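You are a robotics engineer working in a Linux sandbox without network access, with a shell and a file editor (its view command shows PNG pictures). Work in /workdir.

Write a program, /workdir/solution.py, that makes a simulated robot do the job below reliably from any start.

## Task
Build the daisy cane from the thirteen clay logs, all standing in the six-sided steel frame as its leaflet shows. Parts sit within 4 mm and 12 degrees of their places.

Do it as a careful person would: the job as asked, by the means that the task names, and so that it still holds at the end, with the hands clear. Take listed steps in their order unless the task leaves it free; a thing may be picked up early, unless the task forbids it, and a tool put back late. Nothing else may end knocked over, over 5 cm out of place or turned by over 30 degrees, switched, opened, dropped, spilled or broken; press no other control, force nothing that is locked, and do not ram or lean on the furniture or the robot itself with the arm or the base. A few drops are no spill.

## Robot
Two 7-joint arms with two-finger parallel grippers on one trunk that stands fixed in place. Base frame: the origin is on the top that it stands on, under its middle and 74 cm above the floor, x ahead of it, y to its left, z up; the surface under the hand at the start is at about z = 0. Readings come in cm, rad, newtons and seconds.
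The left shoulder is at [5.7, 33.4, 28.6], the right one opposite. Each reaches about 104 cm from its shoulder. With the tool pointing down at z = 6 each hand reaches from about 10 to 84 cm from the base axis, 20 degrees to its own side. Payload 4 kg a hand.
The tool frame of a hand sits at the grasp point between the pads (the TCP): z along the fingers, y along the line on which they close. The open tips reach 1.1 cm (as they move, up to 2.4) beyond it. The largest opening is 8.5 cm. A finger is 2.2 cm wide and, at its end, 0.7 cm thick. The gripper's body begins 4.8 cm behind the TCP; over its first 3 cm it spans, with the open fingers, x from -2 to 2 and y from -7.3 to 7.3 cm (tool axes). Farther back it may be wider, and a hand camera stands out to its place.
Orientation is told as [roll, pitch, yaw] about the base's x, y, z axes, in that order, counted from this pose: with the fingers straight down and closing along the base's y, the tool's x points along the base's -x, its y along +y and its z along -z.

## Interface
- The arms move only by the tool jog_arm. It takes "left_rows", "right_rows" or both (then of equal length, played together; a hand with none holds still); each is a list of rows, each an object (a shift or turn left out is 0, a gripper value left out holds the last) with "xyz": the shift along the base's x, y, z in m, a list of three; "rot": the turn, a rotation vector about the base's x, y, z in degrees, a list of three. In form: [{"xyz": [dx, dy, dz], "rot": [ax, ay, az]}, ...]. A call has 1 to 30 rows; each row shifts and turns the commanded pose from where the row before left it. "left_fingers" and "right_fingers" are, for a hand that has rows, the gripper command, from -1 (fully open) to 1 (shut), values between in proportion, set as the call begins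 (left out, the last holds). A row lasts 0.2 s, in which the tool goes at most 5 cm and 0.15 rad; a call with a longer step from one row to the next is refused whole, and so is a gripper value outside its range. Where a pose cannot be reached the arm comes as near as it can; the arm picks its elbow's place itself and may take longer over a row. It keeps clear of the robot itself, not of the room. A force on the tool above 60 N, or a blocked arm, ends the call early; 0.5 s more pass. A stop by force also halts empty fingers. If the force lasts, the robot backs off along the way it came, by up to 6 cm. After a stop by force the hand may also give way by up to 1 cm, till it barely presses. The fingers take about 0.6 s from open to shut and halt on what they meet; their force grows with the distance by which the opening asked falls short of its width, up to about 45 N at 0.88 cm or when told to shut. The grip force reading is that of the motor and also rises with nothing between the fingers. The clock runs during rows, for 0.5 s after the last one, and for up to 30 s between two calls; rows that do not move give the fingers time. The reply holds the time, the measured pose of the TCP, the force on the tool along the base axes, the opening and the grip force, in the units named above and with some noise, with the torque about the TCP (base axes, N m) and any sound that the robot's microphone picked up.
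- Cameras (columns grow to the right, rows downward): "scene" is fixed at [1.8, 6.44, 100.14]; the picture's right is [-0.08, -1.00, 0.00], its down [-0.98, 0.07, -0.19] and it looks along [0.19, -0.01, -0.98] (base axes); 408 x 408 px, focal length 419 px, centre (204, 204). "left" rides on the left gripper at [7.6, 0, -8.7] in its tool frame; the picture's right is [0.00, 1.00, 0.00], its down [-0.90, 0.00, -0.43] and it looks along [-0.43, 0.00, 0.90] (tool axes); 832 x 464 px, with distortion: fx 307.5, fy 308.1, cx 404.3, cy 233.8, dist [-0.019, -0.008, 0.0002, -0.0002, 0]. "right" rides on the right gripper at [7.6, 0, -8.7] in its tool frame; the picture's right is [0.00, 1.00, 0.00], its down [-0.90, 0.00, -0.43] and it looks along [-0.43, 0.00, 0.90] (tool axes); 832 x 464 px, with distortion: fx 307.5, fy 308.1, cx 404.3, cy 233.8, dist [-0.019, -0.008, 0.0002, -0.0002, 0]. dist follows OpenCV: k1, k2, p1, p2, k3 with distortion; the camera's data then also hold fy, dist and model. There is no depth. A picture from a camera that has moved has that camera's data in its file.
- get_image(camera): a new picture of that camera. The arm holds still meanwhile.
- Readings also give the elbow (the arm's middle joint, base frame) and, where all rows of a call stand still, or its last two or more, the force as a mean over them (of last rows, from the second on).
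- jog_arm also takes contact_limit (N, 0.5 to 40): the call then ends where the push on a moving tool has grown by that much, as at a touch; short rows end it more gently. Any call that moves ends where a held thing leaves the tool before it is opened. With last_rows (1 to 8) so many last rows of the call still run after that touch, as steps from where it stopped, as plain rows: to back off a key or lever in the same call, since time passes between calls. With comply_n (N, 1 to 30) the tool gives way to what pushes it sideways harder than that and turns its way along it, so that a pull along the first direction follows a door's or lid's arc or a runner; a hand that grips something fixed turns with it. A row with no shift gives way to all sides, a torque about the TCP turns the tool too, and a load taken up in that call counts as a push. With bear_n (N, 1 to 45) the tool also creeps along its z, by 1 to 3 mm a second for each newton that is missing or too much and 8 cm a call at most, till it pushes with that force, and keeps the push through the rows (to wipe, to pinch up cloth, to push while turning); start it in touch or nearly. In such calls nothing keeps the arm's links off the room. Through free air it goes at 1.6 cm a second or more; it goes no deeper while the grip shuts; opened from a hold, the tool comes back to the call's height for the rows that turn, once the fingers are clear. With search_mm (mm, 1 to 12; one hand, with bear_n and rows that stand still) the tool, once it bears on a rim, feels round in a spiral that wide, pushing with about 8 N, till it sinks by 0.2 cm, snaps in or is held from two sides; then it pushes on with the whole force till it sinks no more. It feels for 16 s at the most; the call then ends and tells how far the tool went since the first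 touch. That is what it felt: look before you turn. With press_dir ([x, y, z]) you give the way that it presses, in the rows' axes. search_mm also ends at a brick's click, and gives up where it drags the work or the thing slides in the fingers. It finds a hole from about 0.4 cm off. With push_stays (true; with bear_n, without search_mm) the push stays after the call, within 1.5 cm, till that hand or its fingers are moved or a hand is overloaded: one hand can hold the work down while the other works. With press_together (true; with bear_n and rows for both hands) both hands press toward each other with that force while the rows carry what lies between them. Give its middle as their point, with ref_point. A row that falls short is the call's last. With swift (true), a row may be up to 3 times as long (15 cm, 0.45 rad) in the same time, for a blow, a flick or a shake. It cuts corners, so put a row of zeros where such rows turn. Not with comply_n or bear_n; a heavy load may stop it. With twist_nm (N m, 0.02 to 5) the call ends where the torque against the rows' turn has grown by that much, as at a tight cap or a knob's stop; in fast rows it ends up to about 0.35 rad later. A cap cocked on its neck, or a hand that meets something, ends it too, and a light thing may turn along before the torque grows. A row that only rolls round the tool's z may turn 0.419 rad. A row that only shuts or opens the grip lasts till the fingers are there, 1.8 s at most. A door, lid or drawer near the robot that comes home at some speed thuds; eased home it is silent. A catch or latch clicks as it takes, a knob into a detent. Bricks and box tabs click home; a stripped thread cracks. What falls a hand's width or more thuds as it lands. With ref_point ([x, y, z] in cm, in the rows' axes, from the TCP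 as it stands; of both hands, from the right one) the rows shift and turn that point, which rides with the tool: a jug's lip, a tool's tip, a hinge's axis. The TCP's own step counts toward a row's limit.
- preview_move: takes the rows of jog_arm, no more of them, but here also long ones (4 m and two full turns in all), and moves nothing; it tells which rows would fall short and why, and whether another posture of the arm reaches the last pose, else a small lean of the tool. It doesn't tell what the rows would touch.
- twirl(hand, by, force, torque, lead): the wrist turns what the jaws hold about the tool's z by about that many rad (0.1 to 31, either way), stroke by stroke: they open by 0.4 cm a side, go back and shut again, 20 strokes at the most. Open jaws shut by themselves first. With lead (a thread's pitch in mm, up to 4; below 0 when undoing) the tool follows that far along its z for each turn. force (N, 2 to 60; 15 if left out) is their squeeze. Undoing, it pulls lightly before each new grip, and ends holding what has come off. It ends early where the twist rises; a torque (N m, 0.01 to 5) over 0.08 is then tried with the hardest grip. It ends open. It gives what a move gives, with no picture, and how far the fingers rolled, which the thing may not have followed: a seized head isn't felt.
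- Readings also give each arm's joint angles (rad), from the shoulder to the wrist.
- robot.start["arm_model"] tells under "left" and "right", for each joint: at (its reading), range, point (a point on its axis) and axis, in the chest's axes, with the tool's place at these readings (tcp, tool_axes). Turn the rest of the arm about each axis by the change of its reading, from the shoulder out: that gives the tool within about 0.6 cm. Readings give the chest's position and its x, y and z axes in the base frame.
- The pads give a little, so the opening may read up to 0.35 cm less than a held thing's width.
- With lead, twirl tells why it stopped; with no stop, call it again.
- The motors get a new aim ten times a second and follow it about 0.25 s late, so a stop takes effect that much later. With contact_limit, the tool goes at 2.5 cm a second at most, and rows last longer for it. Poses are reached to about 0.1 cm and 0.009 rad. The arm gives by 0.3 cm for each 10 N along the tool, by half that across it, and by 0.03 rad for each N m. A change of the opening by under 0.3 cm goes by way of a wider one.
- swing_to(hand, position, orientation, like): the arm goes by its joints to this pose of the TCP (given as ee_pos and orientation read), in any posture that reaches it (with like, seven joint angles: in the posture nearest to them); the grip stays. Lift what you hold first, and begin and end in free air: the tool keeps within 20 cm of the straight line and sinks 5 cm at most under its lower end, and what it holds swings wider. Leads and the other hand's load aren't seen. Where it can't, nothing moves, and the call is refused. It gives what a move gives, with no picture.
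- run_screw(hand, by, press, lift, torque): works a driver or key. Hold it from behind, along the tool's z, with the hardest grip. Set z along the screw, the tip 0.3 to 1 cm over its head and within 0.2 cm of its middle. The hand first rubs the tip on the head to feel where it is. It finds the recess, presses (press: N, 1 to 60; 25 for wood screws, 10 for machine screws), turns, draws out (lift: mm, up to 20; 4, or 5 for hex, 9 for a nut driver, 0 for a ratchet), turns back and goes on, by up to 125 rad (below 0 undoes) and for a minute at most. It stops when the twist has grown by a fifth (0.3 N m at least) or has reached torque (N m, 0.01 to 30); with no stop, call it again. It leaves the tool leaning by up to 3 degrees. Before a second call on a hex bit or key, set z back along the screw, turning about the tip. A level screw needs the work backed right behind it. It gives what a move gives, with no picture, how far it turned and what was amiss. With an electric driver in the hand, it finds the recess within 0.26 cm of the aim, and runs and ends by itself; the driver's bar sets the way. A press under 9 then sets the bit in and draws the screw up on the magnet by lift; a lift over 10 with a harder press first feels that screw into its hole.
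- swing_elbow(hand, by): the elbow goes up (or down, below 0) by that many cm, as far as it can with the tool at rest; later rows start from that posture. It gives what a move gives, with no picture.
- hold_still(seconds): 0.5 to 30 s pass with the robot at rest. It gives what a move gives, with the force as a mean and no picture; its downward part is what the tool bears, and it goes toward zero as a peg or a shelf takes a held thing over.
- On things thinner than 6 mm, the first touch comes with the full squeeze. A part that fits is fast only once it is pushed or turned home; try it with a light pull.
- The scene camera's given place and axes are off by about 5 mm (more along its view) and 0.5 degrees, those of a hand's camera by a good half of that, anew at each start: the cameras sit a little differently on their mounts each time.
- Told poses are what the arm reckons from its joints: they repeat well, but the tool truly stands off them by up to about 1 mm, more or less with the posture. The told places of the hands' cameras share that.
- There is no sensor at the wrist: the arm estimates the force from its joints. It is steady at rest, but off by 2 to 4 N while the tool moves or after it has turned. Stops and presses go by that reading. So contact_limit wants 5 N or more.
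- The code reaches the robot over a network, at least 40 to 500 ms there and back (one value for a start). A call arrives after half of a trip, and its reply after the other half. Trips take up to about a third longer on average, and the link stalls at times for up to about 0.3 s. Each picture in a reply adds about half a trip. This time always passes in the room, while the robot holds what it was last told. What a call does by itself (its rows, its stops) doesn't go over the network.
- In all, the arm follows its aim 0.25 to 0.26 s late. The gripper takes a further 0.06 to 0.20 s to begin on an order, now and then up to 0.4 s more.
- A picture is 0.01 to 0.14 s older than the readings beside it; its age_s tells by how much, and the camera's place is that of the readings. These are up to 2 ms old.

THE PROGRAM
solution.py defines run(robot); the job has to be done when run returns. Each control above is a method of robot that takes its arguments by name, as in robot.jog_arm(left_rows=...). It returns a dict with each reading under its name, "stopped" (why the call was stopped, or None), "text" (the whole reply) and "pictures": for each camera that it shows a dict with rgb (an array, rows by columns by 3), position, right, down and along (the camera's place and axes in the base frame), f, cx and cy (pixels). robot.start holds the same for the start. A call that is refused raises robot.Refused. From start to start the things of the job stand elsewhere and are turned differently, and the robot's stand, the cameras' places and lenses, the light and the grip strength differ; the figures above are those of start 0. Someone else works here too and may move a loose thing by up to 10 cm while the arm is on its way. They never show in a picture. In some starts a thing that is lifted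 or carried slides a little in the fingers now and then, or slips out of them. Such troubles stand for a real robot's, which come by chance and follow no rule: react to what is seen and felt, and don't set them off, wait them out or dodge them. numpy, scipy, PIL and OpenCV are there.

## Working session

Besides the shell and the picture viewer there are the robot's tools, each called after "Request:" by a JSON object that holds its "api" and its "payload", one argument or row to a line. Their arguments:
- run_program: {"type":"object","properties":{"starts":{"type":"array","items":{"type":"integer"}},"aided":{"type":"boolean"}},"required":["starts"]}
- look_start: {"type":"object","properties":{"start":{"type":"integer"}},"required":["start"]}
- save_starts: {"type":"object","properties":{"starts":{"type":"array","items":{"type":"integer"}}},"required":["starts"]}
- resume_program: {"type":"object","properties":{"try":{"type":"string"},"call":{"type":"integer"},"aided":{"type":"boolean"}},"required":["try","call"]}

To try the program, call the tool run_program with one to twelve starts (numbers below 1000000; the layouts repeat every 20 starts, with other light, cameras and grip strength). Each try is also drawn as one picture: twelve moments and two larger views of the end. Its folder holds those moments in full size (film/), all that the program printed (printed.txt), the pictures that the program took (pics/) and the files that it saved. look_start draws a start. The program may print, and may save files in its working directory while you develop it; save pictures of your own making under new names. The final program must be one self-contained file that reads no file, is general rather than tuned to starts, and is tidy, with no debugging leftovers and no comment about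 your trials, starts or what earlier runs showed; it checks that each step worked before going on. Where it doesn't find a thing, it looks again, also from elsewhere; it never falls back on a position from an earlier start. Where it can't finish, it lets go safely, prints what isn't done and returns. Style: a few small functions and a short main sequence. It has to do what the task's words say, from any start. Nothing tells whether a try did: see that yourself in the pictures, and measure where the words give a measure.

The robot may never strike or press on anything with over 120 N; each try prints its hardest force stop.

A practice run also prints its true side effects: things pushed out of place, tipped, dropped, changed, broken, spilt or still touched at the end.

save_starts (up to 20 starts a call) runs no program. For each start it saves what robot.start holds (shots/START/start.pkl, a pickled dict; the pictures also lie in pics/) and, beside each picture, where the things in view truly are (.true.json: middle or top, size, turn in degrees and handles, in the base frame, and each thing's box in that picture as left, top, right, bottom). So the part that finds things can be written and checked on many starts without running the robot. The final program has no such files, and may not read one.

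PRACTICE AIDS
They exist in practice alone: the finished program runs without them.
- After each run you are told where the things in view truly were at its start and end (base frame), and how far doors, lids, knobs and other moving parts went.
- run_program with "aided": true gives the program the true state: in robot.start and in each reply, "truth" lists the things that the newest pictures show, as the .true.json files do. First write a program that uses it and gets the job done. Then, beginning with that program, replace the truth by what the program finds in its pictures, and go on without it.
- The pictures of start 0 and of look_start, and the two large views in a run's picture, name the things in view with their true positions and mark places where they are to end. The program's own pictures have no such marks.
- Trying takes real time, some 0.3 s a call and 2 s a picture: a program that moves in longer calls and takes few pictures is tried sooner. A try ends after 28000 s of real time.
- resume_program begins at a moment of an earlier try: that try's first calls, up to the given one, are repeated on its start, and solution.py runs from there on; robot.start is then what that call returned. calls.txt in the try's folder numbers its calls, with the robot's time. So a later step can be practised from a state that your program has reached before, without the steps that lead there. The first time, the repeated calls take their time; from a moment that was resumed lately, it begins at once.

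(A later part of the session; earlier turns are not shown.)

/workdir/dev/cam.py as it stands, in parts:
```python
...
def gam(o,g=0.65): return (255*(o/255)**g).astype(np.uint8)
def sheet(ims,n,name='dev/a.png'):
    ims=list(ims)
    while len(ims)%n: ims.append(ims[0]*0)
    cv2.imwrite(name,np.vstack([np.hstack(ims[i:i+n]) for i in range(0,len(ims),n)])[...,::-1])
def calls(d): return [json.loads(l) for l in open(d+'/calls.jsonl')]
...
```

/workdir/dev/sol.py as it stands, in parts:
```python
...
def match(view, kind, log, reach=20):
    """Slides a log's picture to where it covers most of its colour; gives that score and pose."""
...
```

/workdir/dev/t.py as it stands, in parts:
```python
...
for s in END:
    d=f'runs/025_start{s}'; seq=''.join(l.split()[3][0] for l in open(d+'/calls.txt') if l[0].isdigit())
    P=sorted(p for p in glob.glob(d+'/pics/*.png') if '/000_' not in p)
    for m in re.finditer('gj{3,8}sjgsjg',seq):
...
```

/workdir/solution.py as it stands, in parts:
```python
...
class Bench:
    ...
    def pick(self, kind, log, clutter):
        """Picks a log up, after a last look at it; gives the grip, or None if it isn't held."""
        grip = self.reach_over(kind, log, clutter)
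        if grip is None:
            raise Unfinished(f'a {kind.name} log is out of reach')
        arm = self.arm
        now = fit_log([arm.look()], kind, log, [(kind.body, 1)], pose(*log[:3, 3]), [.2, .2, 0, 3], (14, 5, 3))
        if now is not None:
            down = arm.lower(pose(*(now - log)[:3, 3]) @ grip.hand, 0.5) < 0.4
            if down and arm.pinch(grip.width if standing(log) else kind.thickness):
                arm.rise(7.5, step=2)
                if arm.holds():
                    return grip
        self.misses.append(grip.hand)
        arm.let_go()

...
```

View /workdir/dev/a.png

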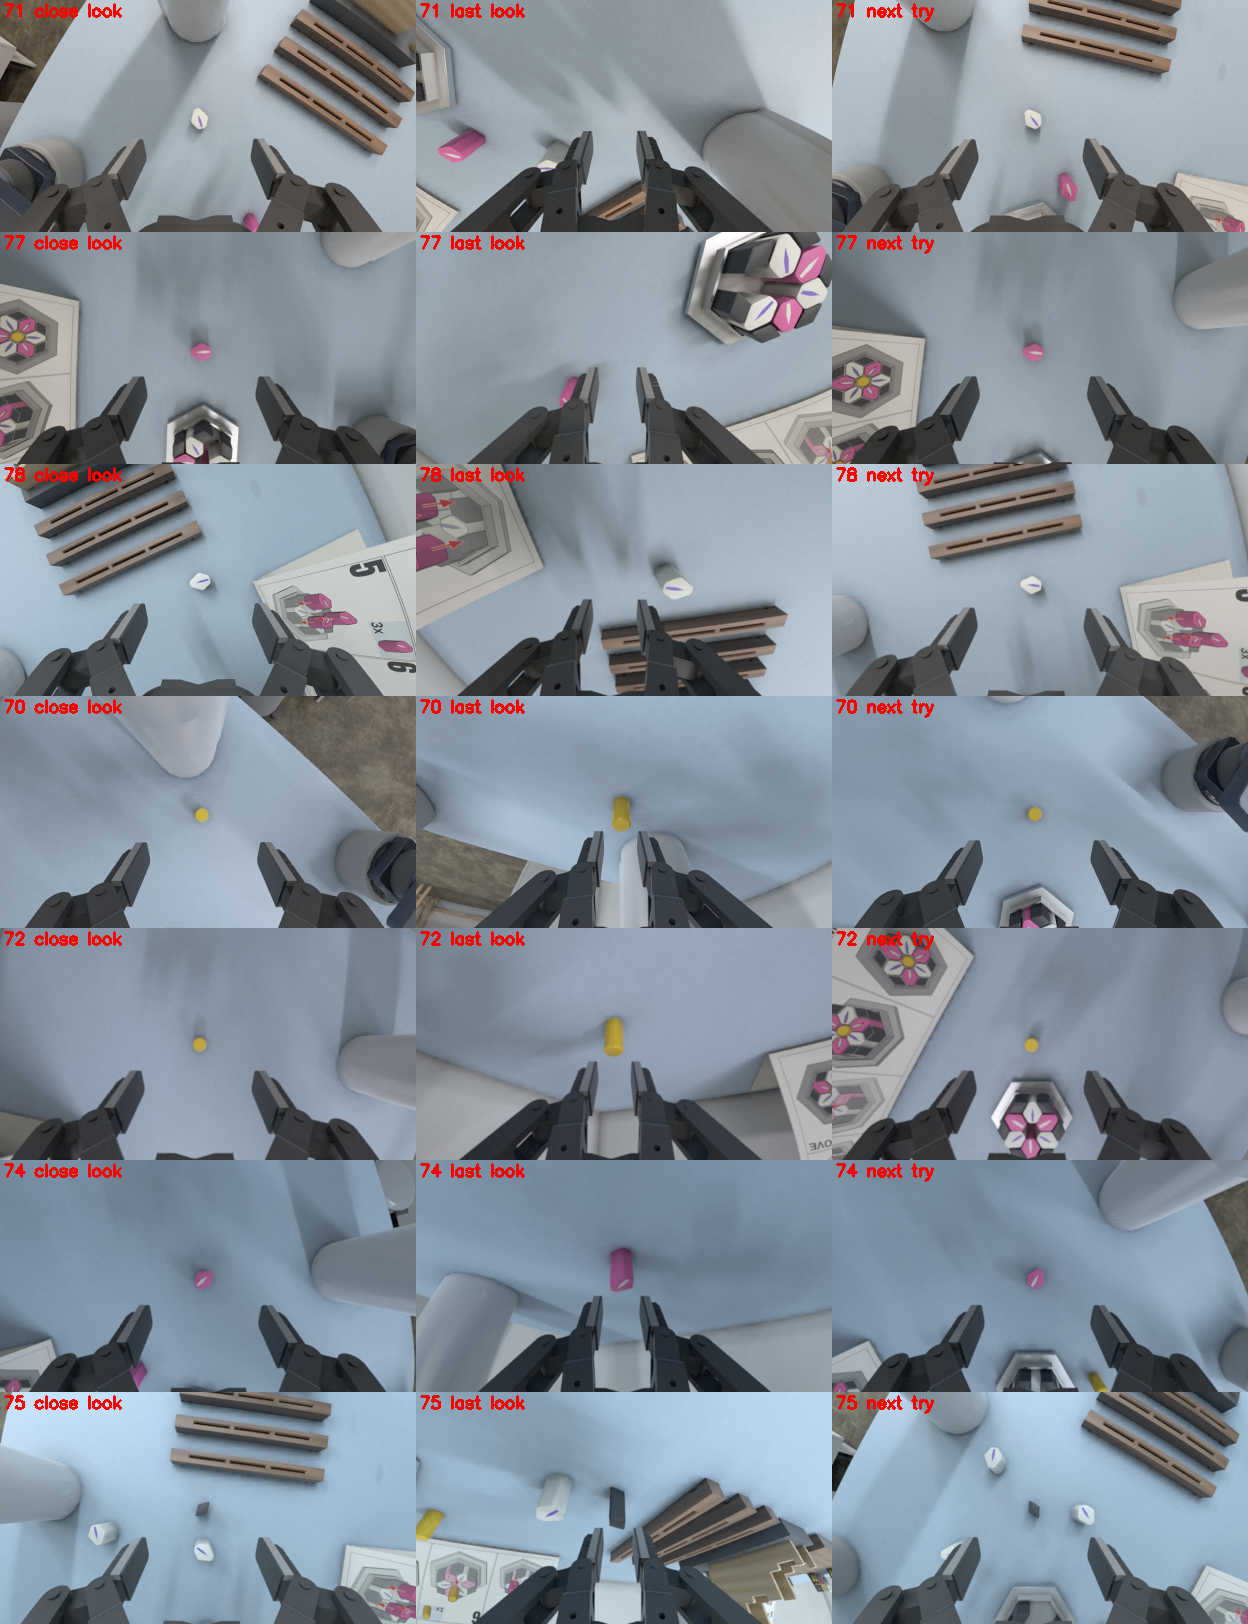

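Request:
{"api": "run_program", "payload": {
  "starts": [104720,231941,358162,485383,512604,639825,766046,893267,920488,147709,274930,301154]
}}

```text
start 104720: the program ran to its end; ended at 1270 s after 526 calls; force stops 0; side effects: none; picture: runs/026_start104720/film.png
truly, at the start (base frame, cm): black filler log middle [14.8, 12.5, 1.8], turned 71.0 degrees; black filler log middle [29.0, 27.5, 1.8], turned -113.0 degrees; black filler log middle [13.0, -12.2, 1.8], turned 126.0 degrees; black filler log middle [21.7, 18.8, 1.8], turned -118.0 degrees; black filler log middle [18.9, -17.1, 1.8], turned 53.0 degrees; black filler log middle [39.0, 27.0, 1.8], turned 153.0 degrees; white petal log middle [28.1, 18.4, 1.8], turned -139.0 degrees; pink petal log middle [35.1, -16.2, 1.8], turned 85.0 degrees; white petal log middle [40.6, 15.8, 1.8], turned 133.0 degrees; pink petal log middle [35.1, -21.2, 1.8], turned 22.0 degrees; white petal log middle [23.9, -6.6, 1.8], turned 105.0 degrees; pink petal log middle [33.2, -4.9, 1.8], turned -24.0 degrees; round yellow log middle [18.7, -2.1, 1.8], turned -14.0 degrees; sign post middle [42.0, 51.3, 11.2], turned -90.0 degrees; cane leaflet middle [61.7, 6.6, 13.3], turned -92.0 degrees; slotted rail middle [35.5, 35.5, 1.0], turned 0.0 degrees
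truly, at the end (base frame, cm): black filler log middle [36.1, 3.2, 2.7], turned 150.0 degrees; black filler log middle [30.0, 3.2, 2.7], turned -150.0 degrees; black filler log middle [32.9, 8.5, 2.7], turned -91.0 degrees; black filler log middle [36.1, 6.8, 2.7], turned 30.0 degrees; black filler log middle [29.9, 6.8, 2.7], turned 150.0 degrees; black filler log middle [33.0, 1.5, 2.7], turned 89.0 degrees; white petal log middle [34.1, 2.9, 2.7], turned -60.0 degrees; pink petal log middle [31.8, 7.1, 2.7], turned 121.0 degrees; white petal log middle [34.2, 7.1, 2.7], turned 61.0 degrees; pink petal log middle [31.8, 3.0, 2.7], turned -120.0 degrees; white petal log middle [30.5, 5.1, 2.7], turned -180.0 degrees; pink petal log middle [35.3, 5.0, 2.7], turned 0.0 degrees; round yellow log middle [33.0, 4.9, 2.7], turned -15.0 degrees
The cane is built.

start 231941: the program ran to its end; ended at 1307 s after 545 calls; force stops 0; side effects: none; picture: runs/026_start231941/film.png
truly, at the start (base frame, cm): black filler log middle [24.1, 18.4, 1.8], turned 76.0 degrees; black filler log middle [23.8, 22.7, 1.8], turned -121.0 degrees; black filler log middle [41.8, 3.4, 1.8], turned -22.0 degrees; black filler log middle [26.2, -14.6, 1.8], turned 89.0 degrees; black filler log middle [25.3, -11.0, 1.8], turned 70.0 degrees; black filler log middle [14.2, 7.6, 1.8], turned -143.0 degrees; white petal log middle [19.5, 6.4, 1.8], turned -13.0 degrees; pink petal log middle [25.5, -26.5, 1.8], turned 67.0 degrees; white petal log middle [37.5, 19.2, 1.8], turned -32.0 degrees; pink petal log middle [11.2, -3.0, 1.8], turned -113.0 degrees; white petal log middle [29.8, -5.1, 1.8], turned 174.0 degrees; pink petal log middle [37.5, 9.0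, 1.8], turned 14.0 degrees; round yellow log middle [42.7, -3.3, 1.8], turned 7.0 degrees; cane leaflet middle [56.8, 8.6, 13.3], turned -90.0 degrees; sign post middle [37.0, 51.3, 11.2], turned -90.0 degrees; slotted rail middle [30.5, 35.5, 1.0], turned 0.0 degrees
truly, at the end (base frame, cm): black filler log middle [31.0, 3.3, 2.7], turned 148.0 degrees; black filler log middle [24.9, 6.7, 2.7], turned 152.0 degrees; black filler log middle [31.0, 6.8, 2.7], turned -150.0 degrees; black filler log middle [27.9, 8.6, 2.7], turned 90.0 degrees; black filler log middle [24.9, 3.2, 2.7], turned 30.0 degrees; black filler log middle [27.9, 1.5, 2.7], turned 89.0 degrees; white petal log middle [29.2, 2.8, 2.7], turned -60.0 degrees; pink petal log middle [26.7, 2.9, 2.7], turned -118.0 degrees; white petal log middle [25.6, 5.0, 2.7], turned -179.0 degrees; pink petal log middle [30.3, 5.0, 2.7], turned 0.0 degrees; white petal log middle [29.3, 7.1, 2.7], turned 61.0 degrees; pink petal log middle [26.8, 7.1, 2.7], turned 121.0 degrees; round yellow log middle [28.0, 5.1, 2.7], turned 13.0 degrees
The white log at 60 degrees is not in the frame yet.
The cane is built.

start 358162: the program ran to its end; ended at 1120 s after 489 calls; force stops 0; side effects: none; picture: runs/026_start358162/film.png
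truly, at the start (base frame, cm): black filler log middle [37.6, 19.3, 1.8], turned 31.0 degrees; black filler log middle [11.5, 16.9, 1.8], turned 115.0 degrees; black filler log middle [40.5, 27.4, 1.8], turned -13.0 degrees; black filler log middle [40.0, -8.2, 1.8], turned -160.0 degrees; black filler log middle [43.5, 18.3, 1.8], turned 167.0 degrees; black filler log middle [46.2, 13.7, 1.8], turned -141.0 degrees; white petal log middle [24.1, 27.8, 1.8], turned 133.0 degrees; pink petal log middle [36.1, 30.8, 1.8], turned 109.0 degrees; white petal log middle [30.5, -9.0, 1.8], turned 152.0 degrees; pink petal log middle [36.0, -3.5, 1.8], turned -107.0 degrees; white petal log middle [47.8, -9.5, 1.8], turned -25.0 degrees; pink petal log middle [17.5, 8.9, 1.8], turned -72.0 degrees; round yellow log middle [41.2, 1.1, 1.8], turned -169.0 degrees; sign post middle [42.0, 56.3, 11.2], turned -90.0 degrees; slotted rail middle [35.5, 40.5, 1.0], turned 0.0 degrees; steel cane frame middle [33.0, 10.0, 1.1], turned -90.0 degrees
truly, at the end (base frame, cm): black filler log middle [29.9, 8.2, 2.7], turned 30.0 degrees; black filler log middle [33.1, 13.5, 2.7], turned -91.0 degrees; black filler log middle [33.0, 6.5, 2.7], turned -90.0 degrees; black filler log middle [30.0, 11.8, 2.7], turned 150.0 degrees; black filler log middle [36.0, 11.8, 2.7], turned 31.0 degrees; black filler log middle [35.9, 8.4, 2.7], turned 149.0 degrees; white petal log middle [34.2, 8.0, 2.7], turned -60.0 degrees; pink petal log middle [35.3, 10.0, 2.7], turned 0.0 degrees; white petal log middle [34.2, 12.1, 2.7], turned 60.0 degrees; pink petal log middle [31.8, 12.0, 2.7], turned 120.0 degrees; white petal log middle [30.6, 10.0, 2.7], turned -179.0 degrees; pink petal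 log middle [31.8, 7.9, 2.7], turned -120.0 degrees; round yellow log middle [32.9, 10.0, 2.7], turned -169.0 degrees
The cane is built.

start 485383: the program ran to its end; ended at 1290 s after 531 calls; force stops 0; side effects: none; picture: runs/026_start485383/film.png
truly, at the start (base frame, cm): black filler log middle [14.3, -6.1, 1.8], turned -77.0 degrees; black filler log middle [28.2, 23.6, 1.8], turned -101.0 degrees; black filler log middle [23.5, -23.6, 1.8], turned -84.0 degrees; black filler log middle [45.4, -10.5, 1.8], turned -148.0 degrees; black filler log middle [22.0, 2.1, 1.8], turned -35.0 degrees; black filler log middle [24.1, 8.6, 1.8], turned 149.0 degrees; white petal log middle [44.3, 20.3, 1.8], turned -125.0 degrees; pink petal log middle [36.7, 22.4, 1.8], turned 104.0 degrees; white petal log middle [33.9, -10.0, 1.8], turned -153.0 degrees; pink petal log middle [32.8, 11.5, 1.8], turned 180.0 degrees; pink petal log middle [21.9, -34.2, 1.8], turned 174.0 degrees; round yellow log middle [41.7, 5.2, 1.8], turned -85.0 degrees; sign post middle [42.0, 46.3, 11.2], turned -90.0 degrees; cane leaflet middle [62.4, 0.0, 13.3], turned -90.0 degrees; sign post middle [42.0, 50.7, 11.2], turned -90.0 degrees; steel cane frame middle [33.0, 0.0, 1.1], turned -90.0 degrees
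truly, at the end (base frame, cm): black filler log middle [29.9, -1.8, 2.7], turned -150.0 degrees; black filler log middle [33.0, 3.6, 2.7], turned 87.0 degrees; black filler log middle [30.0, 1.8, 2.7], turned -31.0 degrees; black filler log middle [33.0, -3.6, 2.7], turned -89.0 degrees; black filler log middle [36.1, 1.8, 2.7], turned 31.0 degrees; black filler log middle [36.1, -1.8, 2.7], turned -32.0 degrees; white petal log middle [34.2, -2.1, 2.7], turned -59.0 degrees; pink petal log middle [35.4, -0.1, 2.7], turned 1.0 degrees; white petal log middle [34.2, 2.0, 2.7], turned 62.0 degrees; pink petal log middle [31.8, -2.1, 2.7], turned -120.0 degrees; white petal log middle [30.6, 0.0, 2.7], turned -179.0 degrees; pink petal log middle [31.8, 2.1, 2.7], turned 120.0 degrees; round yellow log middle [33.1, 0.0, 2.7], turned -83.0 degrees
The white log at -60 degrees is not in the frame yet.
The cane is built.

start 512604: the program ran to its end; ended at 1254 s after 483 calls; force stops 0; side effects: none; picture: runs/026_start512604/film.png
truly, at the start (base frame, cm): black filler log middle [41.1, 5.0, 1.8], turned 31.0 degrees; black filler log middle [42.6, -14.5, 1.8], turned 141.0 degrees; black filler log middle [30.0, 10.3, 1.8], turned 13.0 degrees; black filler log middle [38.7, -26.1, 1.8], turned 71.0 degrees; black filler log middle [16.8, -14.0, 1.8], turned -44.0 degrees; black filler log middle [29.3, 18.4, 1.8], turned 178.0 degrees; white petal log middle [46.9, 8.3, 1.8], turned 83.0 degrees; pink petal log middle [31.5, -9.5, 1.8], turned -22.0 degrees; white petal log middle [35.1, 13.9, 1.8], turned 166.0 degrees; pink petal log middle [20.1, -1.7, 1.8], turned -132.0 degrees; white petal log middle [43.1, -20.7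, 1.8], turned 55.0 degrees; pink petal log middle [35.9, -17.2, 1.8], turned 121.0 degrees; round yellow log middle [30.6, -13.9, 1.8], turned -66.0 degrees; cane leaflet middle [62.2, 1.6, 13.3], turned -91.0 degrees; slotted rail middle [35.5, 30.5, 1.0], turned 0.0 degrees; steel cane frame middle [33.0, 0.0, 1.1], turned -90.0 degrees
truly, at the end (base frame, cm): black filler log middle [36.0, 1.8, 2.7], turned -151.0 degrees; black filler log middle [33.0, -3.5, 2.7], turned 89.0 degrees; black filler log middle [36.1, -1.7, 2.7], turned -30.0 degrees; black filler log middle [33.0, 3.6, 2.7], turned 91.0 degrees; black filler log middle [29.9, 1.8, 2.7], turned 149.0 degrees; black filler log middle [29.9, -1.7, 2.7], turned 30.0 degrees; white petal log middle [30.6, 0.1, 2.7], turned 180.0 degrees; pink petal log middle [31.9, -2.1, 2.7], turned -121.0 degrees; white petal log middle [34.2, 2.2, 2.7], turned 58.0 degrees; pink petal log middle [35.4, -0.1, 2.7], turned 0.0 degrees; white petal log middle [34.2, -2.1, 2.7], turned -61.0 degrees; pink petal log middle [31.9, 2.1, 2.7], turned 119.0 degrees; round yellow log middle [33.1, 0.0, 2.7], turned -65.0 degrees
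The pink log at 120 degrees is not in the frame yet.
The cane is built.

start 639825: the program ran to its end; ended at 1224 s after 517 calls; force stops 0; side effects: none; picture: runs/026_start639825/film.png
truly, at the start (base frame, cm): black filler log middle [4.2, 24.3, 1.8], turned 113.0 degrees; black filler log middle [15.7, 15.7, 1.8], turned 34.0 degrees; black filler log middle [38.2, 30.0, 1.8], turned -156.0 degrees; black filler log middle [12.9, -6.7, 1.8], turned -60.0 degrees; black filler log middle [39.0, 20.9, 1.8], turned -27.0 degrees; black filler log middle [41.0, 41.1, 1.8], turned 54.0 degrees; white petal log middle [33.9, 29.6, 1.8], turned -174.0 degrees; pink petal log middle [27.3, -15.4, 1.8], turned -41.0 degrees; white petal log middle [29.8, -8.7, 1.8], turned -99.0 degrees; pink petal log middle [10.7, 19.9, 1.8], turned -70.0 degrees; white petal log middle [10.8, 14.0, 1.8], turned -91.0 degrees; pink petal log middle [33.7, -1.7, 1.8], turned 13.0 degrees; round yellow log middle [39.8, -0.3, 1.8], turned 77.0 degrees; sign post middle [37.0, 61.3, 11.2], turned -90.0 degrees; sign post middle [37.0, 65.7, 11.2], turned -90.0 degrees; stepped cheek middle [27.0, 61.3, 6.6], turned -90.0 degrees
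truly, at the end (base frame, cm): black filler log middle [24.9, 13.2, 2.7], turned -152.0 degrees; black filler log middle [31.0, 16.7, 2.7], turned 31.0 degrees; black filler log middle [28.0, 11.4, 2.7], turned -90.0 degrees; black filler log middle [24.9, 16.7, 2.7], turned -30.0 degrees; black filler log middle [31.0, 13.2, 2.7], turned 151.0 degrees; white petal log middle [29.2, 17.1, 2.7], turned 60.0 degrees; pink petal log middle [30.4, 15.0, 2.7], turned 0.0 degrees; white petal log middle [25.6, 15.0, 2.7], turned -180.0 degrees; pink petal log middle [26.7, 12.9, 2.7], turned -120.0 degrees; white petal log middle [29.2, 12.8, 2.7], turned -59.0 degrees; pink petal log middle [26.7, 17.1, 2.7], turned 120.0 degrees; round yellow log middle [28.1, 14.9, 2.7], turned 76.0 degrees
The black log at -150 degrees is not in the frame yet.
The cane is built.

start 766046: the program ran to its end; ended at 1106 s after 482 calls; force stops 0; side effects: none; picture: runs/026_start766046/film.png
truly, at the start (base frame, cm): black filler log middle [19.1, -5.8, 1.8], turned 123.0 degrees; black filler log middle [30.1, -10.0, 1.8], turned 22.0 degrees; black filler log middle [37.4, 27.0, 1.8], turned 27.0 degrees; black filler log middle [40.5, -8.7, 1.8], turned -5.0 degrees; black filler log middle [37.0, 8.7, 1.8], turned 116.0 degrees; white petal log middle [31.1, 18.3, 1.8], turned 111.0 degrees; pink petal log middle [37.2, 3.2, 1.8], turned -104.0 degrees; white petal log middle [42.3, 7.3, 1.8], turned -143.0 degrees; pink petal log middle [28.3, -31.3, 1.8], turned -31.0 degrees; white petal log middle [17.4, 12.7, 1.8], turned 83.0 degrees; pink petal log middle [26.9, -25.0, 1.8], turned 37.0 degrees; round yellow log middle [28.5, -14.3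, 1.8], turned 166.0 degrees; cane leaflet middle [55.9, -3.9, 13.3], turned -89.0 degrees; steel cane frame middle [28.0, 5.0, 1.1], turned -90.0 degrees; slotted rail middle [30.5, 35.5, 1.0], turned 0.0 degrees; slotted rail middle [30.5, 40.4, 1.0], turned 0.0 degrees
truly, at the end (base frame, cm): black filler log middle [31.1, 3.3, 2.7], turned -29.0 degrees; black filler log middle [28.1, 1.5, 2.7], turned -91.0 degrees; black filler log middle [28.0, 8.5, 2.7], turned -91.0 degrees; black filler log middle [25.0, 3.2, 2.7], turned 29.0 degrees; black filler log middle [24.9, 6.8, 2.7], turned 149.0 degrees; black filler log middle [31.0, 6.7, 2.7], turned -147.0 degrees; white petal log middle [29.3, 3.0, 2.7], turned -61.0 degrees; pink petal log middle [26.7, 7.1, 2.7], turned 120.0 degrees; white petal log middle [25.5, 5.1, 2.7], turned -178.0 degrees; pink petal log middle [26.8, 3.0, 2.7], turned -120.0 degrees; white petal log middle [29.2, 7.1, 2.7], turned 62.0 degrees; pink petal log middle [30.4, 5.0, 2.7], turned -3.0 degrees; round yellow log middle [28.0, 5.1, 2.7], turned 169.0 degrees
The cane is built.

start 893267: the program ran to its end; ended at 1366 s after 604 calls; force stops 0; side effects: none; picture: runs/026_start893267/film.png
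truly, at the start (base frame, cm): black filler log middle [48.7, 4.7, 1.8], turned 84.0 degrees; black filler log middle [19.4, -12.6, 1.8], turned 160.0 degrees; black filler log middle [45.3, -0.9, 1.8], turned 100.0 degrees; black filler log middle [43.4, 12.3, 1.8], turned 26.0 degrees; black filler log middle [49.8, -17.2, 1.8], turned -82.0 degrees; black filler log middle [39.0, 13.5, 1.8], turned -61.0 degrees; white petal log middle [33.0, 11.9, 1.8], turned 179.0 degrees; pink petal log middle [24.0, 6.3, 1.8], turned -138.0 degrees; white petal log middle [37.9, 23.9, 1.8], turned -65.0 degrees; pink petal log middle [41.9, -11.9, 1.8], turned -159.0 degrees; white petal log middle [48.0, -9.4, 1.8], turned 132.0 degrees; pink petal log middle [30.0, -12.3, 1.8], turned 41.0 degrees; round yellow log middle [44.3, -17.7, 1.8], turned -115.0 degrees; sign post middle [42.0, 46.3, 11.2], turned -90.0 degrees; slotted rail middle [35.5, 30.5, 1.0], turned 0.0 degrees; sign post middle [42.0, 50.7, 11.2], turned -90.0 degrees
truly, at the end (base frame, cm): black filler log middle [29.9, -1.7, 2.7], turned 30.0 degrees; black filler log middle [30.0, 1.8, 2.7], turned -31.0 degrees; black filler log middle [36.0, 1.8, 2.7], turned -146.0 degrees; black filler log middle [33.0, -3.5, 2.7], turned 91.0 degrees; black filler log middle [32.9, 3.5, 2.7], turned -90.0 degrees; black filler log middle [36.0, -1.6, 2.7], turned -29.0 degrees; white petal log middle [34.1, 2.2, 2.7], turned 59.0 degrees; pink petal log middle [35.3, 0.1, 2.7], turned 0.0 degrees; white petal log middle [30.6, 0.0, 2.7], turned -179.0 degrees; pink petal log middle [31.8, -2.0, 2.7], turned -119.0 degrees; white petal log middle [34.2, -2.0, 2.7], turned -60.0 degrees; pink petal log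 middle [31.8, 2.1, 2.7], turned 120.0 degrees; round yellow log middle [32.9, 0.0, 2.7], turned -115.0 degrees
The white log at 180 degrees is not in the frame yet.
The white log at 180 degrees is not in the frame yet.
The cane is built.

start 920488: the program ran to its end; ended at 1128 s after 489 calls; force stops 0; side effects: none; picture: runs/026_start920488/film.png
truly, at the start (base frame, cm): black filler log middle [17.5, -1.4, 1.8], turned -28.0 degrees; black filler log middle [15.7, 22.1, 1.8], turned 140.0 degrees; black filler log middle [41.9, 27.5, 1.8], turned 148.0 degrees; black filler log middle [21.0, 4.7, 1.8], turned -150.0 degrees; black filler log middle [14.9, -15.5, 1.8], turned 34.0 degrees; black filler log middle [46.4, 15.1, 1.8], turned -149.0 degrees; white petal log middle [46.5, 7.6, 1.8], turned 116.0 degrees; pink petal log middle [25.8, -15.2, 1.8], turned 109.0 degrees; white petal log middle [26.0, 20.4, 1.8], turned 89.0 degrees; pink petal log middle [41.9, -3.7, 1.8], turned 135.0 degrees; white petal log middle [32.7, -7.5, 1.8], turned -6.0 degrees; pink petal log middle [31.0, -14.7, 1.8], turned -21.0 degrees; round yellow log middle [11.0, 6.1, 1.8], turned -109.0 degrees; cane leaflet middle [62.4, 5.0, 13.3], turned -90.0 degrees; slotted rail middle [35.5, 35.5, 1.0], turned 0.0 degrees; steel cane frame middle [33.0, 5.0, 1.1], turned -90.0 degrees
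truly, at the end (base frame, cm): black filler log middle [33.0, 1.5, 2.7], turned -89.0 degrees; black filler log middle [30.0, 6.8, 2.7], turned -31.0 degrees; black filler log middle [29.9, 3.2, 2.7], turned 30.0 degrees; black filler log middle [36.1, 6.6, 2.7], turned -150.0 degrees; black filler log middle [33.0, 8.5, 2.7], turned 89.0 degrees; black filler log middle [35.9, 3.2, 2.7], turned -31.0 degrees; white petal log middle [34.1, 2.9, 2.7], turned -59.0 degrees; pink petal log middle [31.8, 7.2, 2.7], turned 120.0 degrees; white petal log middle [30.6, 5.1, 2.7], turned -179.0 degrees; pink petal log middle [35.4, 5.0, 2.7], turned -1.0 degrees; white petal log middle [34.2, 7.1, 2.7], turned 60.0 degrees; round yellow log middle [33.0, 4.9, 2.7], turned -113.0 degrees
The cane is built.

start 147709: the program ran to its end; ended at 1142 s after 495 calls; force stops 0; side effects: none; picture: runs/026_start147709/film.png
truly, at the start (base frame, cm): black filler log middle [39.7, 20.6, 1.8], turned -34.0 degrees; black filler log middle [32.0, 9.2, 1.8], turned 173.0 degrees; black filler log middle [28.0, -15.0, 1.8], turned -119.0 degrees; black filler log middle [45.1, 1.3, 1.8], turned 56.0 degrees; black filler log middle [16.4, -5.6, 1.8], turned 109.0 degrees; black filler log middle [18.0, 6.6, 1.8], turned 85.0 degrees; white petal log middle [16.4, 13.1, 1.8], turned 5.0 degrees; pink petal log middle [34.9, -29.2, 1.8], turned -130.0 degrees; white petal log middle [23.6, 2.7, 1.8], turned 173.0 degrees; pink petal log middle [37.5, -18.9, 1.8], turned -113.0 degrees; white petal log middle [44.5, 7.4, 1.8], turned 27.0 degrees; pink petal log middle [47.7, -10.0, 1.8], turned -93.0 degrees; round yellow log middle [38.5,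 -10.0, 1.8], turned -99.0 degrees; sign post middle [42.0, 46.3, 11.2], turned -90.0 degrees; slotted rail middle [35.5, 30.5, 1.0], turned 0.0 degrees; slotted rail middle [35.5, 35.4, 1.0], turned 0.0 degrees
truly, at the end (base frame, cm): black filler log middle [33.0, 3.5, 2.7], turned 90.0 degrees; black filler log middle [36.1, 1.8, 2.7], turned 28.0 degrees; black filler log middle [33.0, -3.5, 2.7], turned -89.0 degrees; black filler log middle [35.9, -1.8, 2.7], turned 150.0 degrees; black filler log middle [29.9, 1.6, 2.7], turned -31.0 degrees; black filler log middle [30.0, -1.8, 2.7], turned 31.0 degrees; white petal log middle [30.5, -0.1, 2.7], turned -178.0 degrees; pink petal log middle [31.8, 2.1, 2.7], turned 120.0 degrees; white petal log middle [34.3, 2.0, 2.7], turned 61.0 degrees; pink petal log middle [35.3, -0.1, 2.7], turned -2.0 degrees; white petal log middle [34.2, -2.1, 2.7], turned -59.0 degrees; pink petal log middle [31.8, -2.1, 2.7], turned -119.0 degrees; round yellow log middle [32.9, 0.0, 2.7], turned -102.0 degrees
The pink log at 0 degrees is not in the frame yet.
The cane is built.

start 274930: the program ran to its end; ended at 1204 s after 551 calls; force stops 0; side effects: none; picture: runs/026_start274930/film.png
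truly, at the start (base frame, cm): black filler log middle [43.0, 15.5, 1.8], turned -61.0 degrees; black filler log middle [32.1, 7.7, 1.8], turned -12.0 degrees; black filler log middle [37.2, 7.8, 1.8], turned 106.0 degrees; black filler log middle [20.8, -21.4, 1.8], turned -178.0 degrees; black filler log middle [48.6, 16.9, 1.8], turned 19.0 degrees; black filler log middle [21.3, -7.6, 1.8], turned 129.0 degrees; white petal log middle [16.3, -3.0, 1.8], turned 90.0 degrees; pink petal log middle [32.4, -36.8, 1.8], turned 115.0 degrees; white petal log middle [48.2, -12.5, 1.8], turned -120.0 degrees; pink petal log middle [45.6, -2.4, 1.8], turned -138.0 degrees; white petal log middle [25.0, -14.3, 1.8], turned 18.0 degrees; pink petal log middle [33.7, -15.5, 1.8], turned 166.0 degrees; round yellow log middle [11.9, -24.3, 1.8], turned 119.0 degrees; cane leaflet middle [62.4, -5.0, 13.3], turned -90.0 degrees; slotted rail middle [35.5, 25.5, 1.0], turned 0.0 degrees; steel cane frame middle [33.0, -5.0, 1.1], turned -90.0 degrees
truly, at the end (base frame, cm): black filler log middle [29.9, -3.2, 2.7], turned 150.0 degrees; black filler log middle [36.0, -6.6, 2.7], turned 150.0 degrees; black filler log middle [33.0, -8.5, 2.7], turned 91.0 degrees; black filler log middle [30.0, -6.8, 2.7], turned 30.0 degrees; black filler log middle [33.0, -1.5, 2.7], turned -90.0 degrees; black filler log middle [36.1, -3.2, 2.7], turned -150.0 degrees; white petal log middle [34.2, -7.0, 2.7], turned -59.0 degrees; pink petal log middle [35.4, -5.0, 2.7], turned 1.0 degrees; white petal log middle [30.6, -5.0, 2.7], turned -180.0 degrees; pink petal log middle [31.7, -7.1, 2.7], turned -119.0 degrees; white petal log middle [34.3, -2.9, 2.7], turned 64.0 degrees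; pink petal log middle [31.7, -3.0, 2.7], turned 120.0 degrees; round yellow log middle [33.1, -4.9, 2.7], turned 122.0 degrees
The yellow log in the middle is not in the frame yet.
The cane is built.

start 301154: the program ran to its end; ended at 1172 s after 526 calls; force stops 0; side effects: none; picture: runs/026_start301154/film.png
truly, at the start (base frame, cm): black filler log middle [44.3, 3.7, 1.8], turned 162.0 degrees; black filler log middle [35.3, -33.6, 1.8], turned -119.0 degrees; black filler log middle [43.3, -37.1, 1.8], turned -54.0 degrees; black filler log middle [46.0, -18.9, 1.8], turned -73.0 degrees; black filler log middle [43.4, -49.4, 1.8], turned 17.0 degrees; black filler log middle [24.2, -21.9, 1.8], turned -152.0 degrees; white petal log middle [30.2, 10.3, 1.8], turned 139.0 degrees; pink petal log middle [27.0, -37.4, 1.8], turned -152.0 degrees; white petal log middle [41.7, -2.2, 1.8], turned -44.0 degrees; pink petal log middle [44.0, -9.8, 1.8], turned 139.0 degrees; white petal log middle [28.6, -27.0, 1.8], turned 126.0 degrees; pink petal log middle [40.5, -26.2, 1.8], turned 131.0 degrees; round yellow log middle [24.4, -11.4, 1.8], turned 18.0 degrees; sign post middle [42.0, 31.3, 11.2], turned -90.0 degrees; cane leaflet middle [62.5, -13.3, 13.3], turned -90.0 degrees; slotted rail middle [35.5, 15.5, 1.0], turned 0.0 degrees
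truly, at the end (base frame, cm): black filler log middle [30.0, -16.7, 2.7], turned 32.0 degrees; black filler log middle [33.0, -18.5, 2.7], turned 91.0 degrees; black filler log middle [29.9, -13.2, 2.7], turned 150.0 degrees; black filler log middle [36.1, -16.7, 2.7], turned -31.0 degrees; black filler log middle [32.9, -11.4, 2.7], turned 90.0 degrees; black filler log middle [36.0, -13.3, 2.7], turned -149.0 degrees; white petal log middle [30.6, -15.0, 2.7], turned -179.0 degrees; pink petal log middle [35.4, -15.1, 2.7], turned -1.0 degrees; white petal log middle [34.2, -17.0, 2.7], turned -58.0 degrees; pink petal log middle [31.9, -17.1, 2.7], turned -120.0 degrees; white petal log middle [34.2, -12.8, 2.7], turned 60.0 degrees; pink petal log middle [31.8, -12.8, 2.7], turned 121.0 degrees; round yellow log middle [32.9, -15.1, 2.7], turned 20.0 degrees
The pink log at 0 degrees is not in the frame yet.
The cane is built.
```

```bash
cd /workdir; export PYTHONPATH=dev:$PYTHONPATH OMP_NUM_THREADS=1; python3 - <<'E'
import re
from cam import *
ims=[]
for d in sorted(glob.glob('runs/026_*')):
    P=sorted(p for p in glob.glob(d+'/pics/*.png') if '/000_' not in p)
    im=cv2.resize(gam(cv2.imread(P[-1])[...,::-1].copy())[10:290,200:520],None,fx=1.25,fy=1.25,interpolation=cv2.INTER_CUBIC)
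    cv2.putText(im,d[14:],(3,16),0,.55,(255,0,0),2); ims.append(im)
    seq=''.join(l.split()[3][0] for l in open(d+'/calls.txt') if l[0].isdigit()).split('g')
    # after a pick's look comes jjjs...; flag those which an insertion doesn't follow
    print(d[14:],[(k-1,seq[k-1],s,seq[k+1]) for k,s in enumerate(seq[:-1]) if k>13 and re.match('j{3,}s',s) and not re.match('j{3,}s',seq[k-1]) and not re.match('j{5,8}sj$',seq[k+1])])
sheet(ims,4,'/workdir/dev/a.png')
E
```

```text
104720 []
147709 [(68, 'sjj', 'jjjsj', 'sj')]
231941 [(50, 'ssssjj', 'jjjsj', 'sj')]
274930 [(91, 'sssjssjjjjjj', 'jjjjsssjjjjjjjssjj', 'sj')]
301154 [(71, 'jssjjjjjj', 'jjjjsssjjjjjjjssjj', 'sj')]
358162 []
485383 [(62, 'sjj', 'jjjsj', 'sj')]
512604 [(75, 'sjj', 'jjjsj', 'sj')]
639825 [(32, 'sssjsjssjj', 'jjjsjjjjjsj', 'sj')]
766046 []
893267 [(62, 'sjjjj', 'jjjsj', 'sj'), (67, 'jssjjjjjj', 'jjjjsssjjjjjjjssjj', 'sj')]
920488 []
```

View /workdir/dev/a.png

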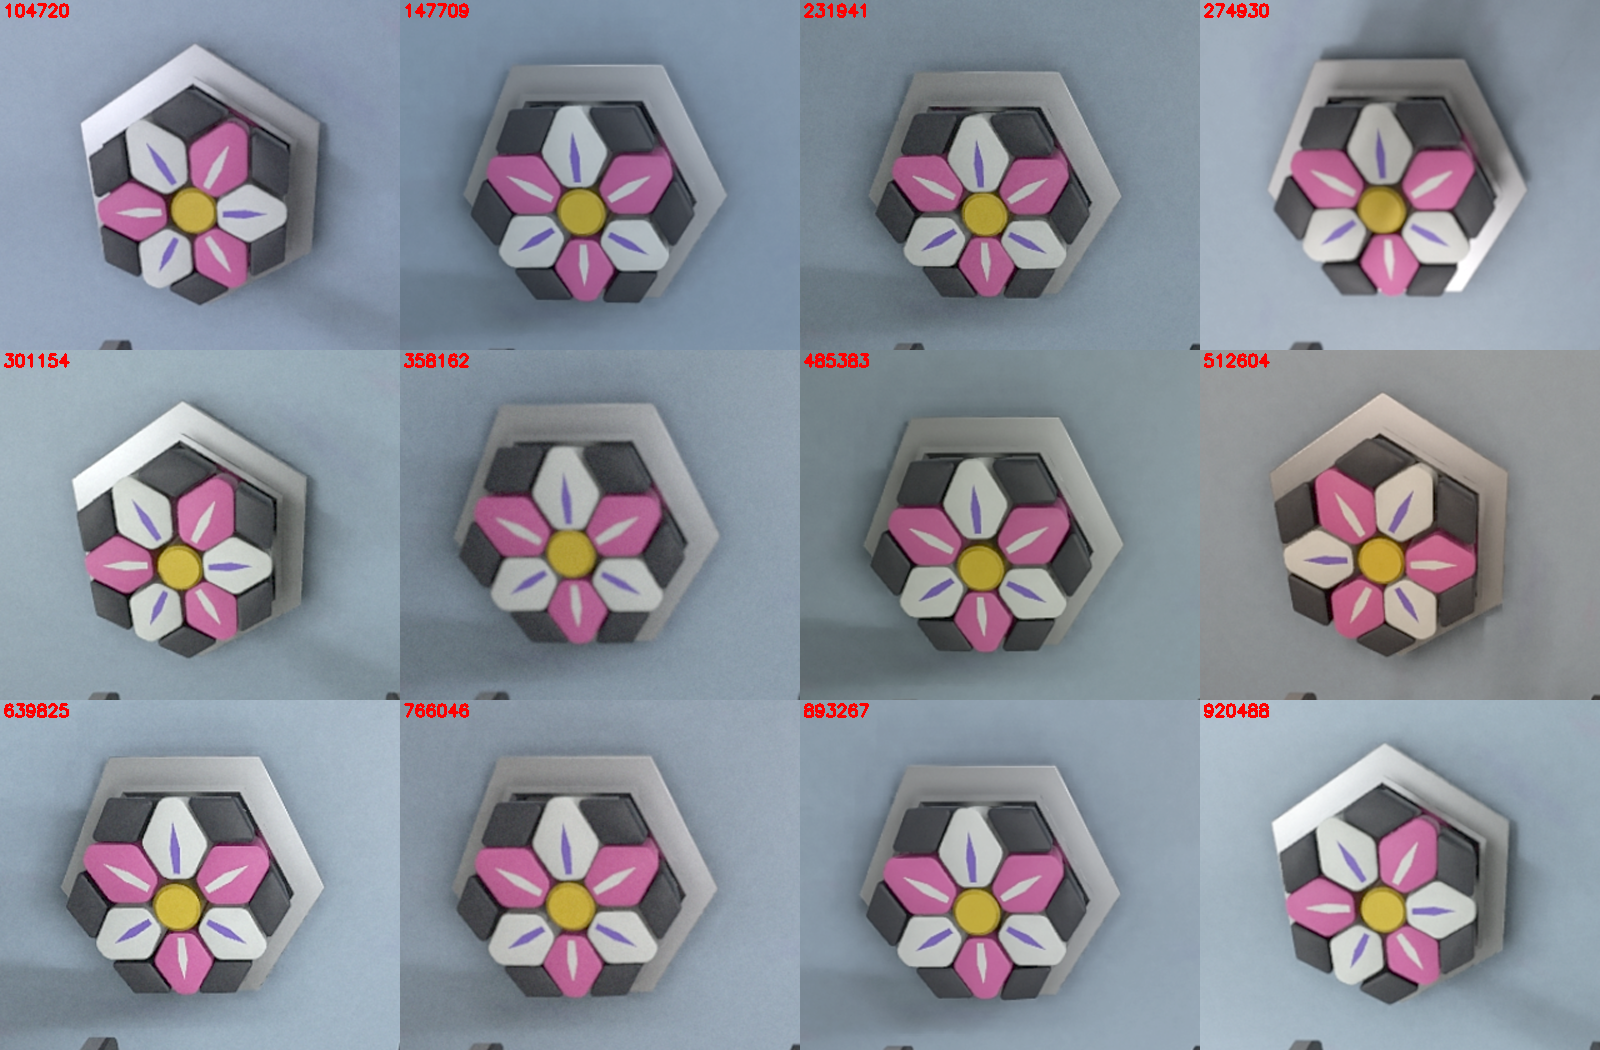

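```bash
cd /workdir; export PYTHONPATH=dev:$PYTHONPATH; python3 - <<'E'
from cam import *
ims=[]
for s,k in ((147709,68),(231941,50),(485383,62),(512604,75),(893267,62),(893267,67),(639825,32),(274930,91),(301154,71)):
    P=sorted(p for p in glob.glob(f'runs/026_start{s}/pics/*.png') if '/000_' not in p)
    for j,t in zip((k-1,k,k+4),('close look','last look','next try')):
        im=cv2.resize(gam(cv2.imread(P[j])[...,::-1].copy()),None,fx=.45,fy=.45,interpolation=cv2.INTER_AREA)
        cv2.putText(im,f'{s} {t}',(3,16),0,.55,(255,0,0),2); ims.append(im)
sheet(ims,3,'/workdir/dev/a.png')
E
md5sum solution.py runs/026_start104720/solution.py
```

```text
246e9dabd2efb4f3be8fc1a7a6976614  solution.py
246e9dabd2efb4f3be8fc1a7a6976614  runs/026_start104720/solution.py
```

View /workdir/dev/a.png

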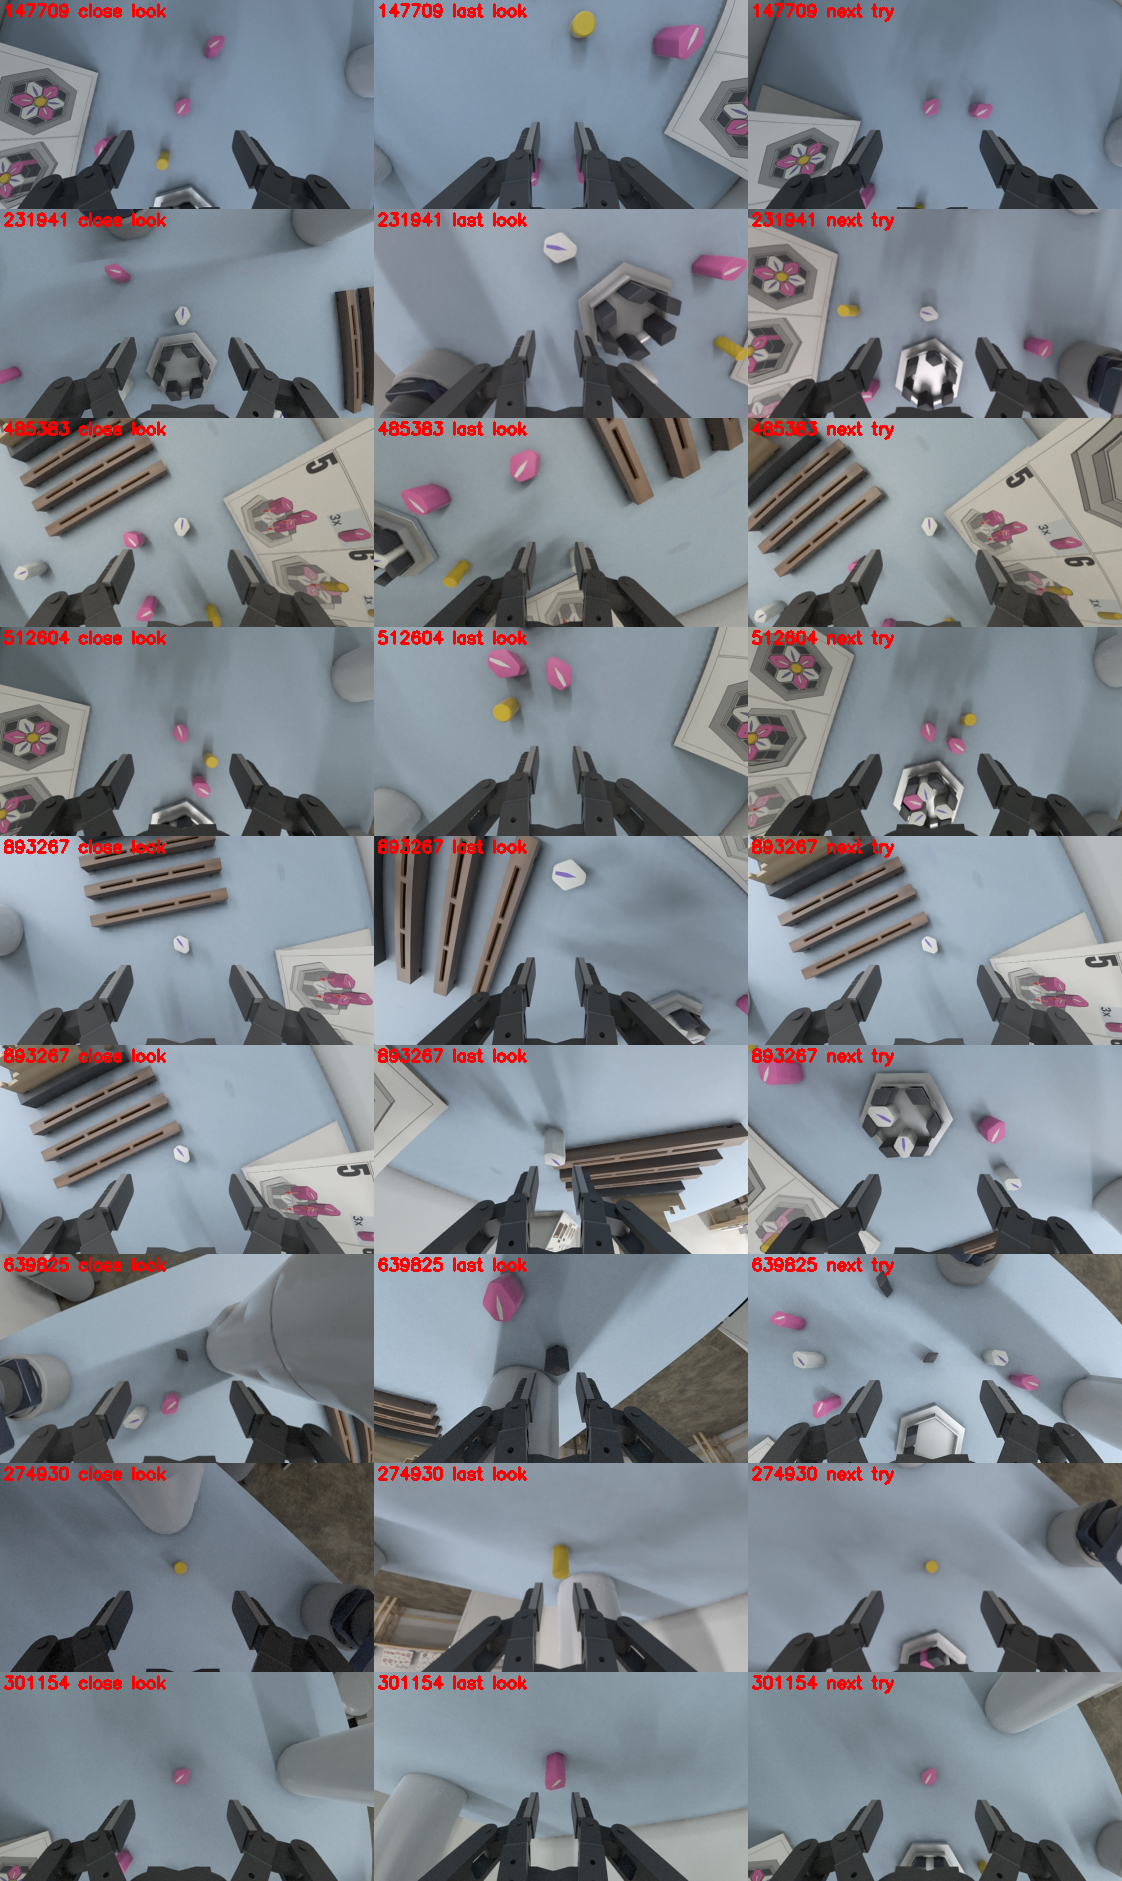

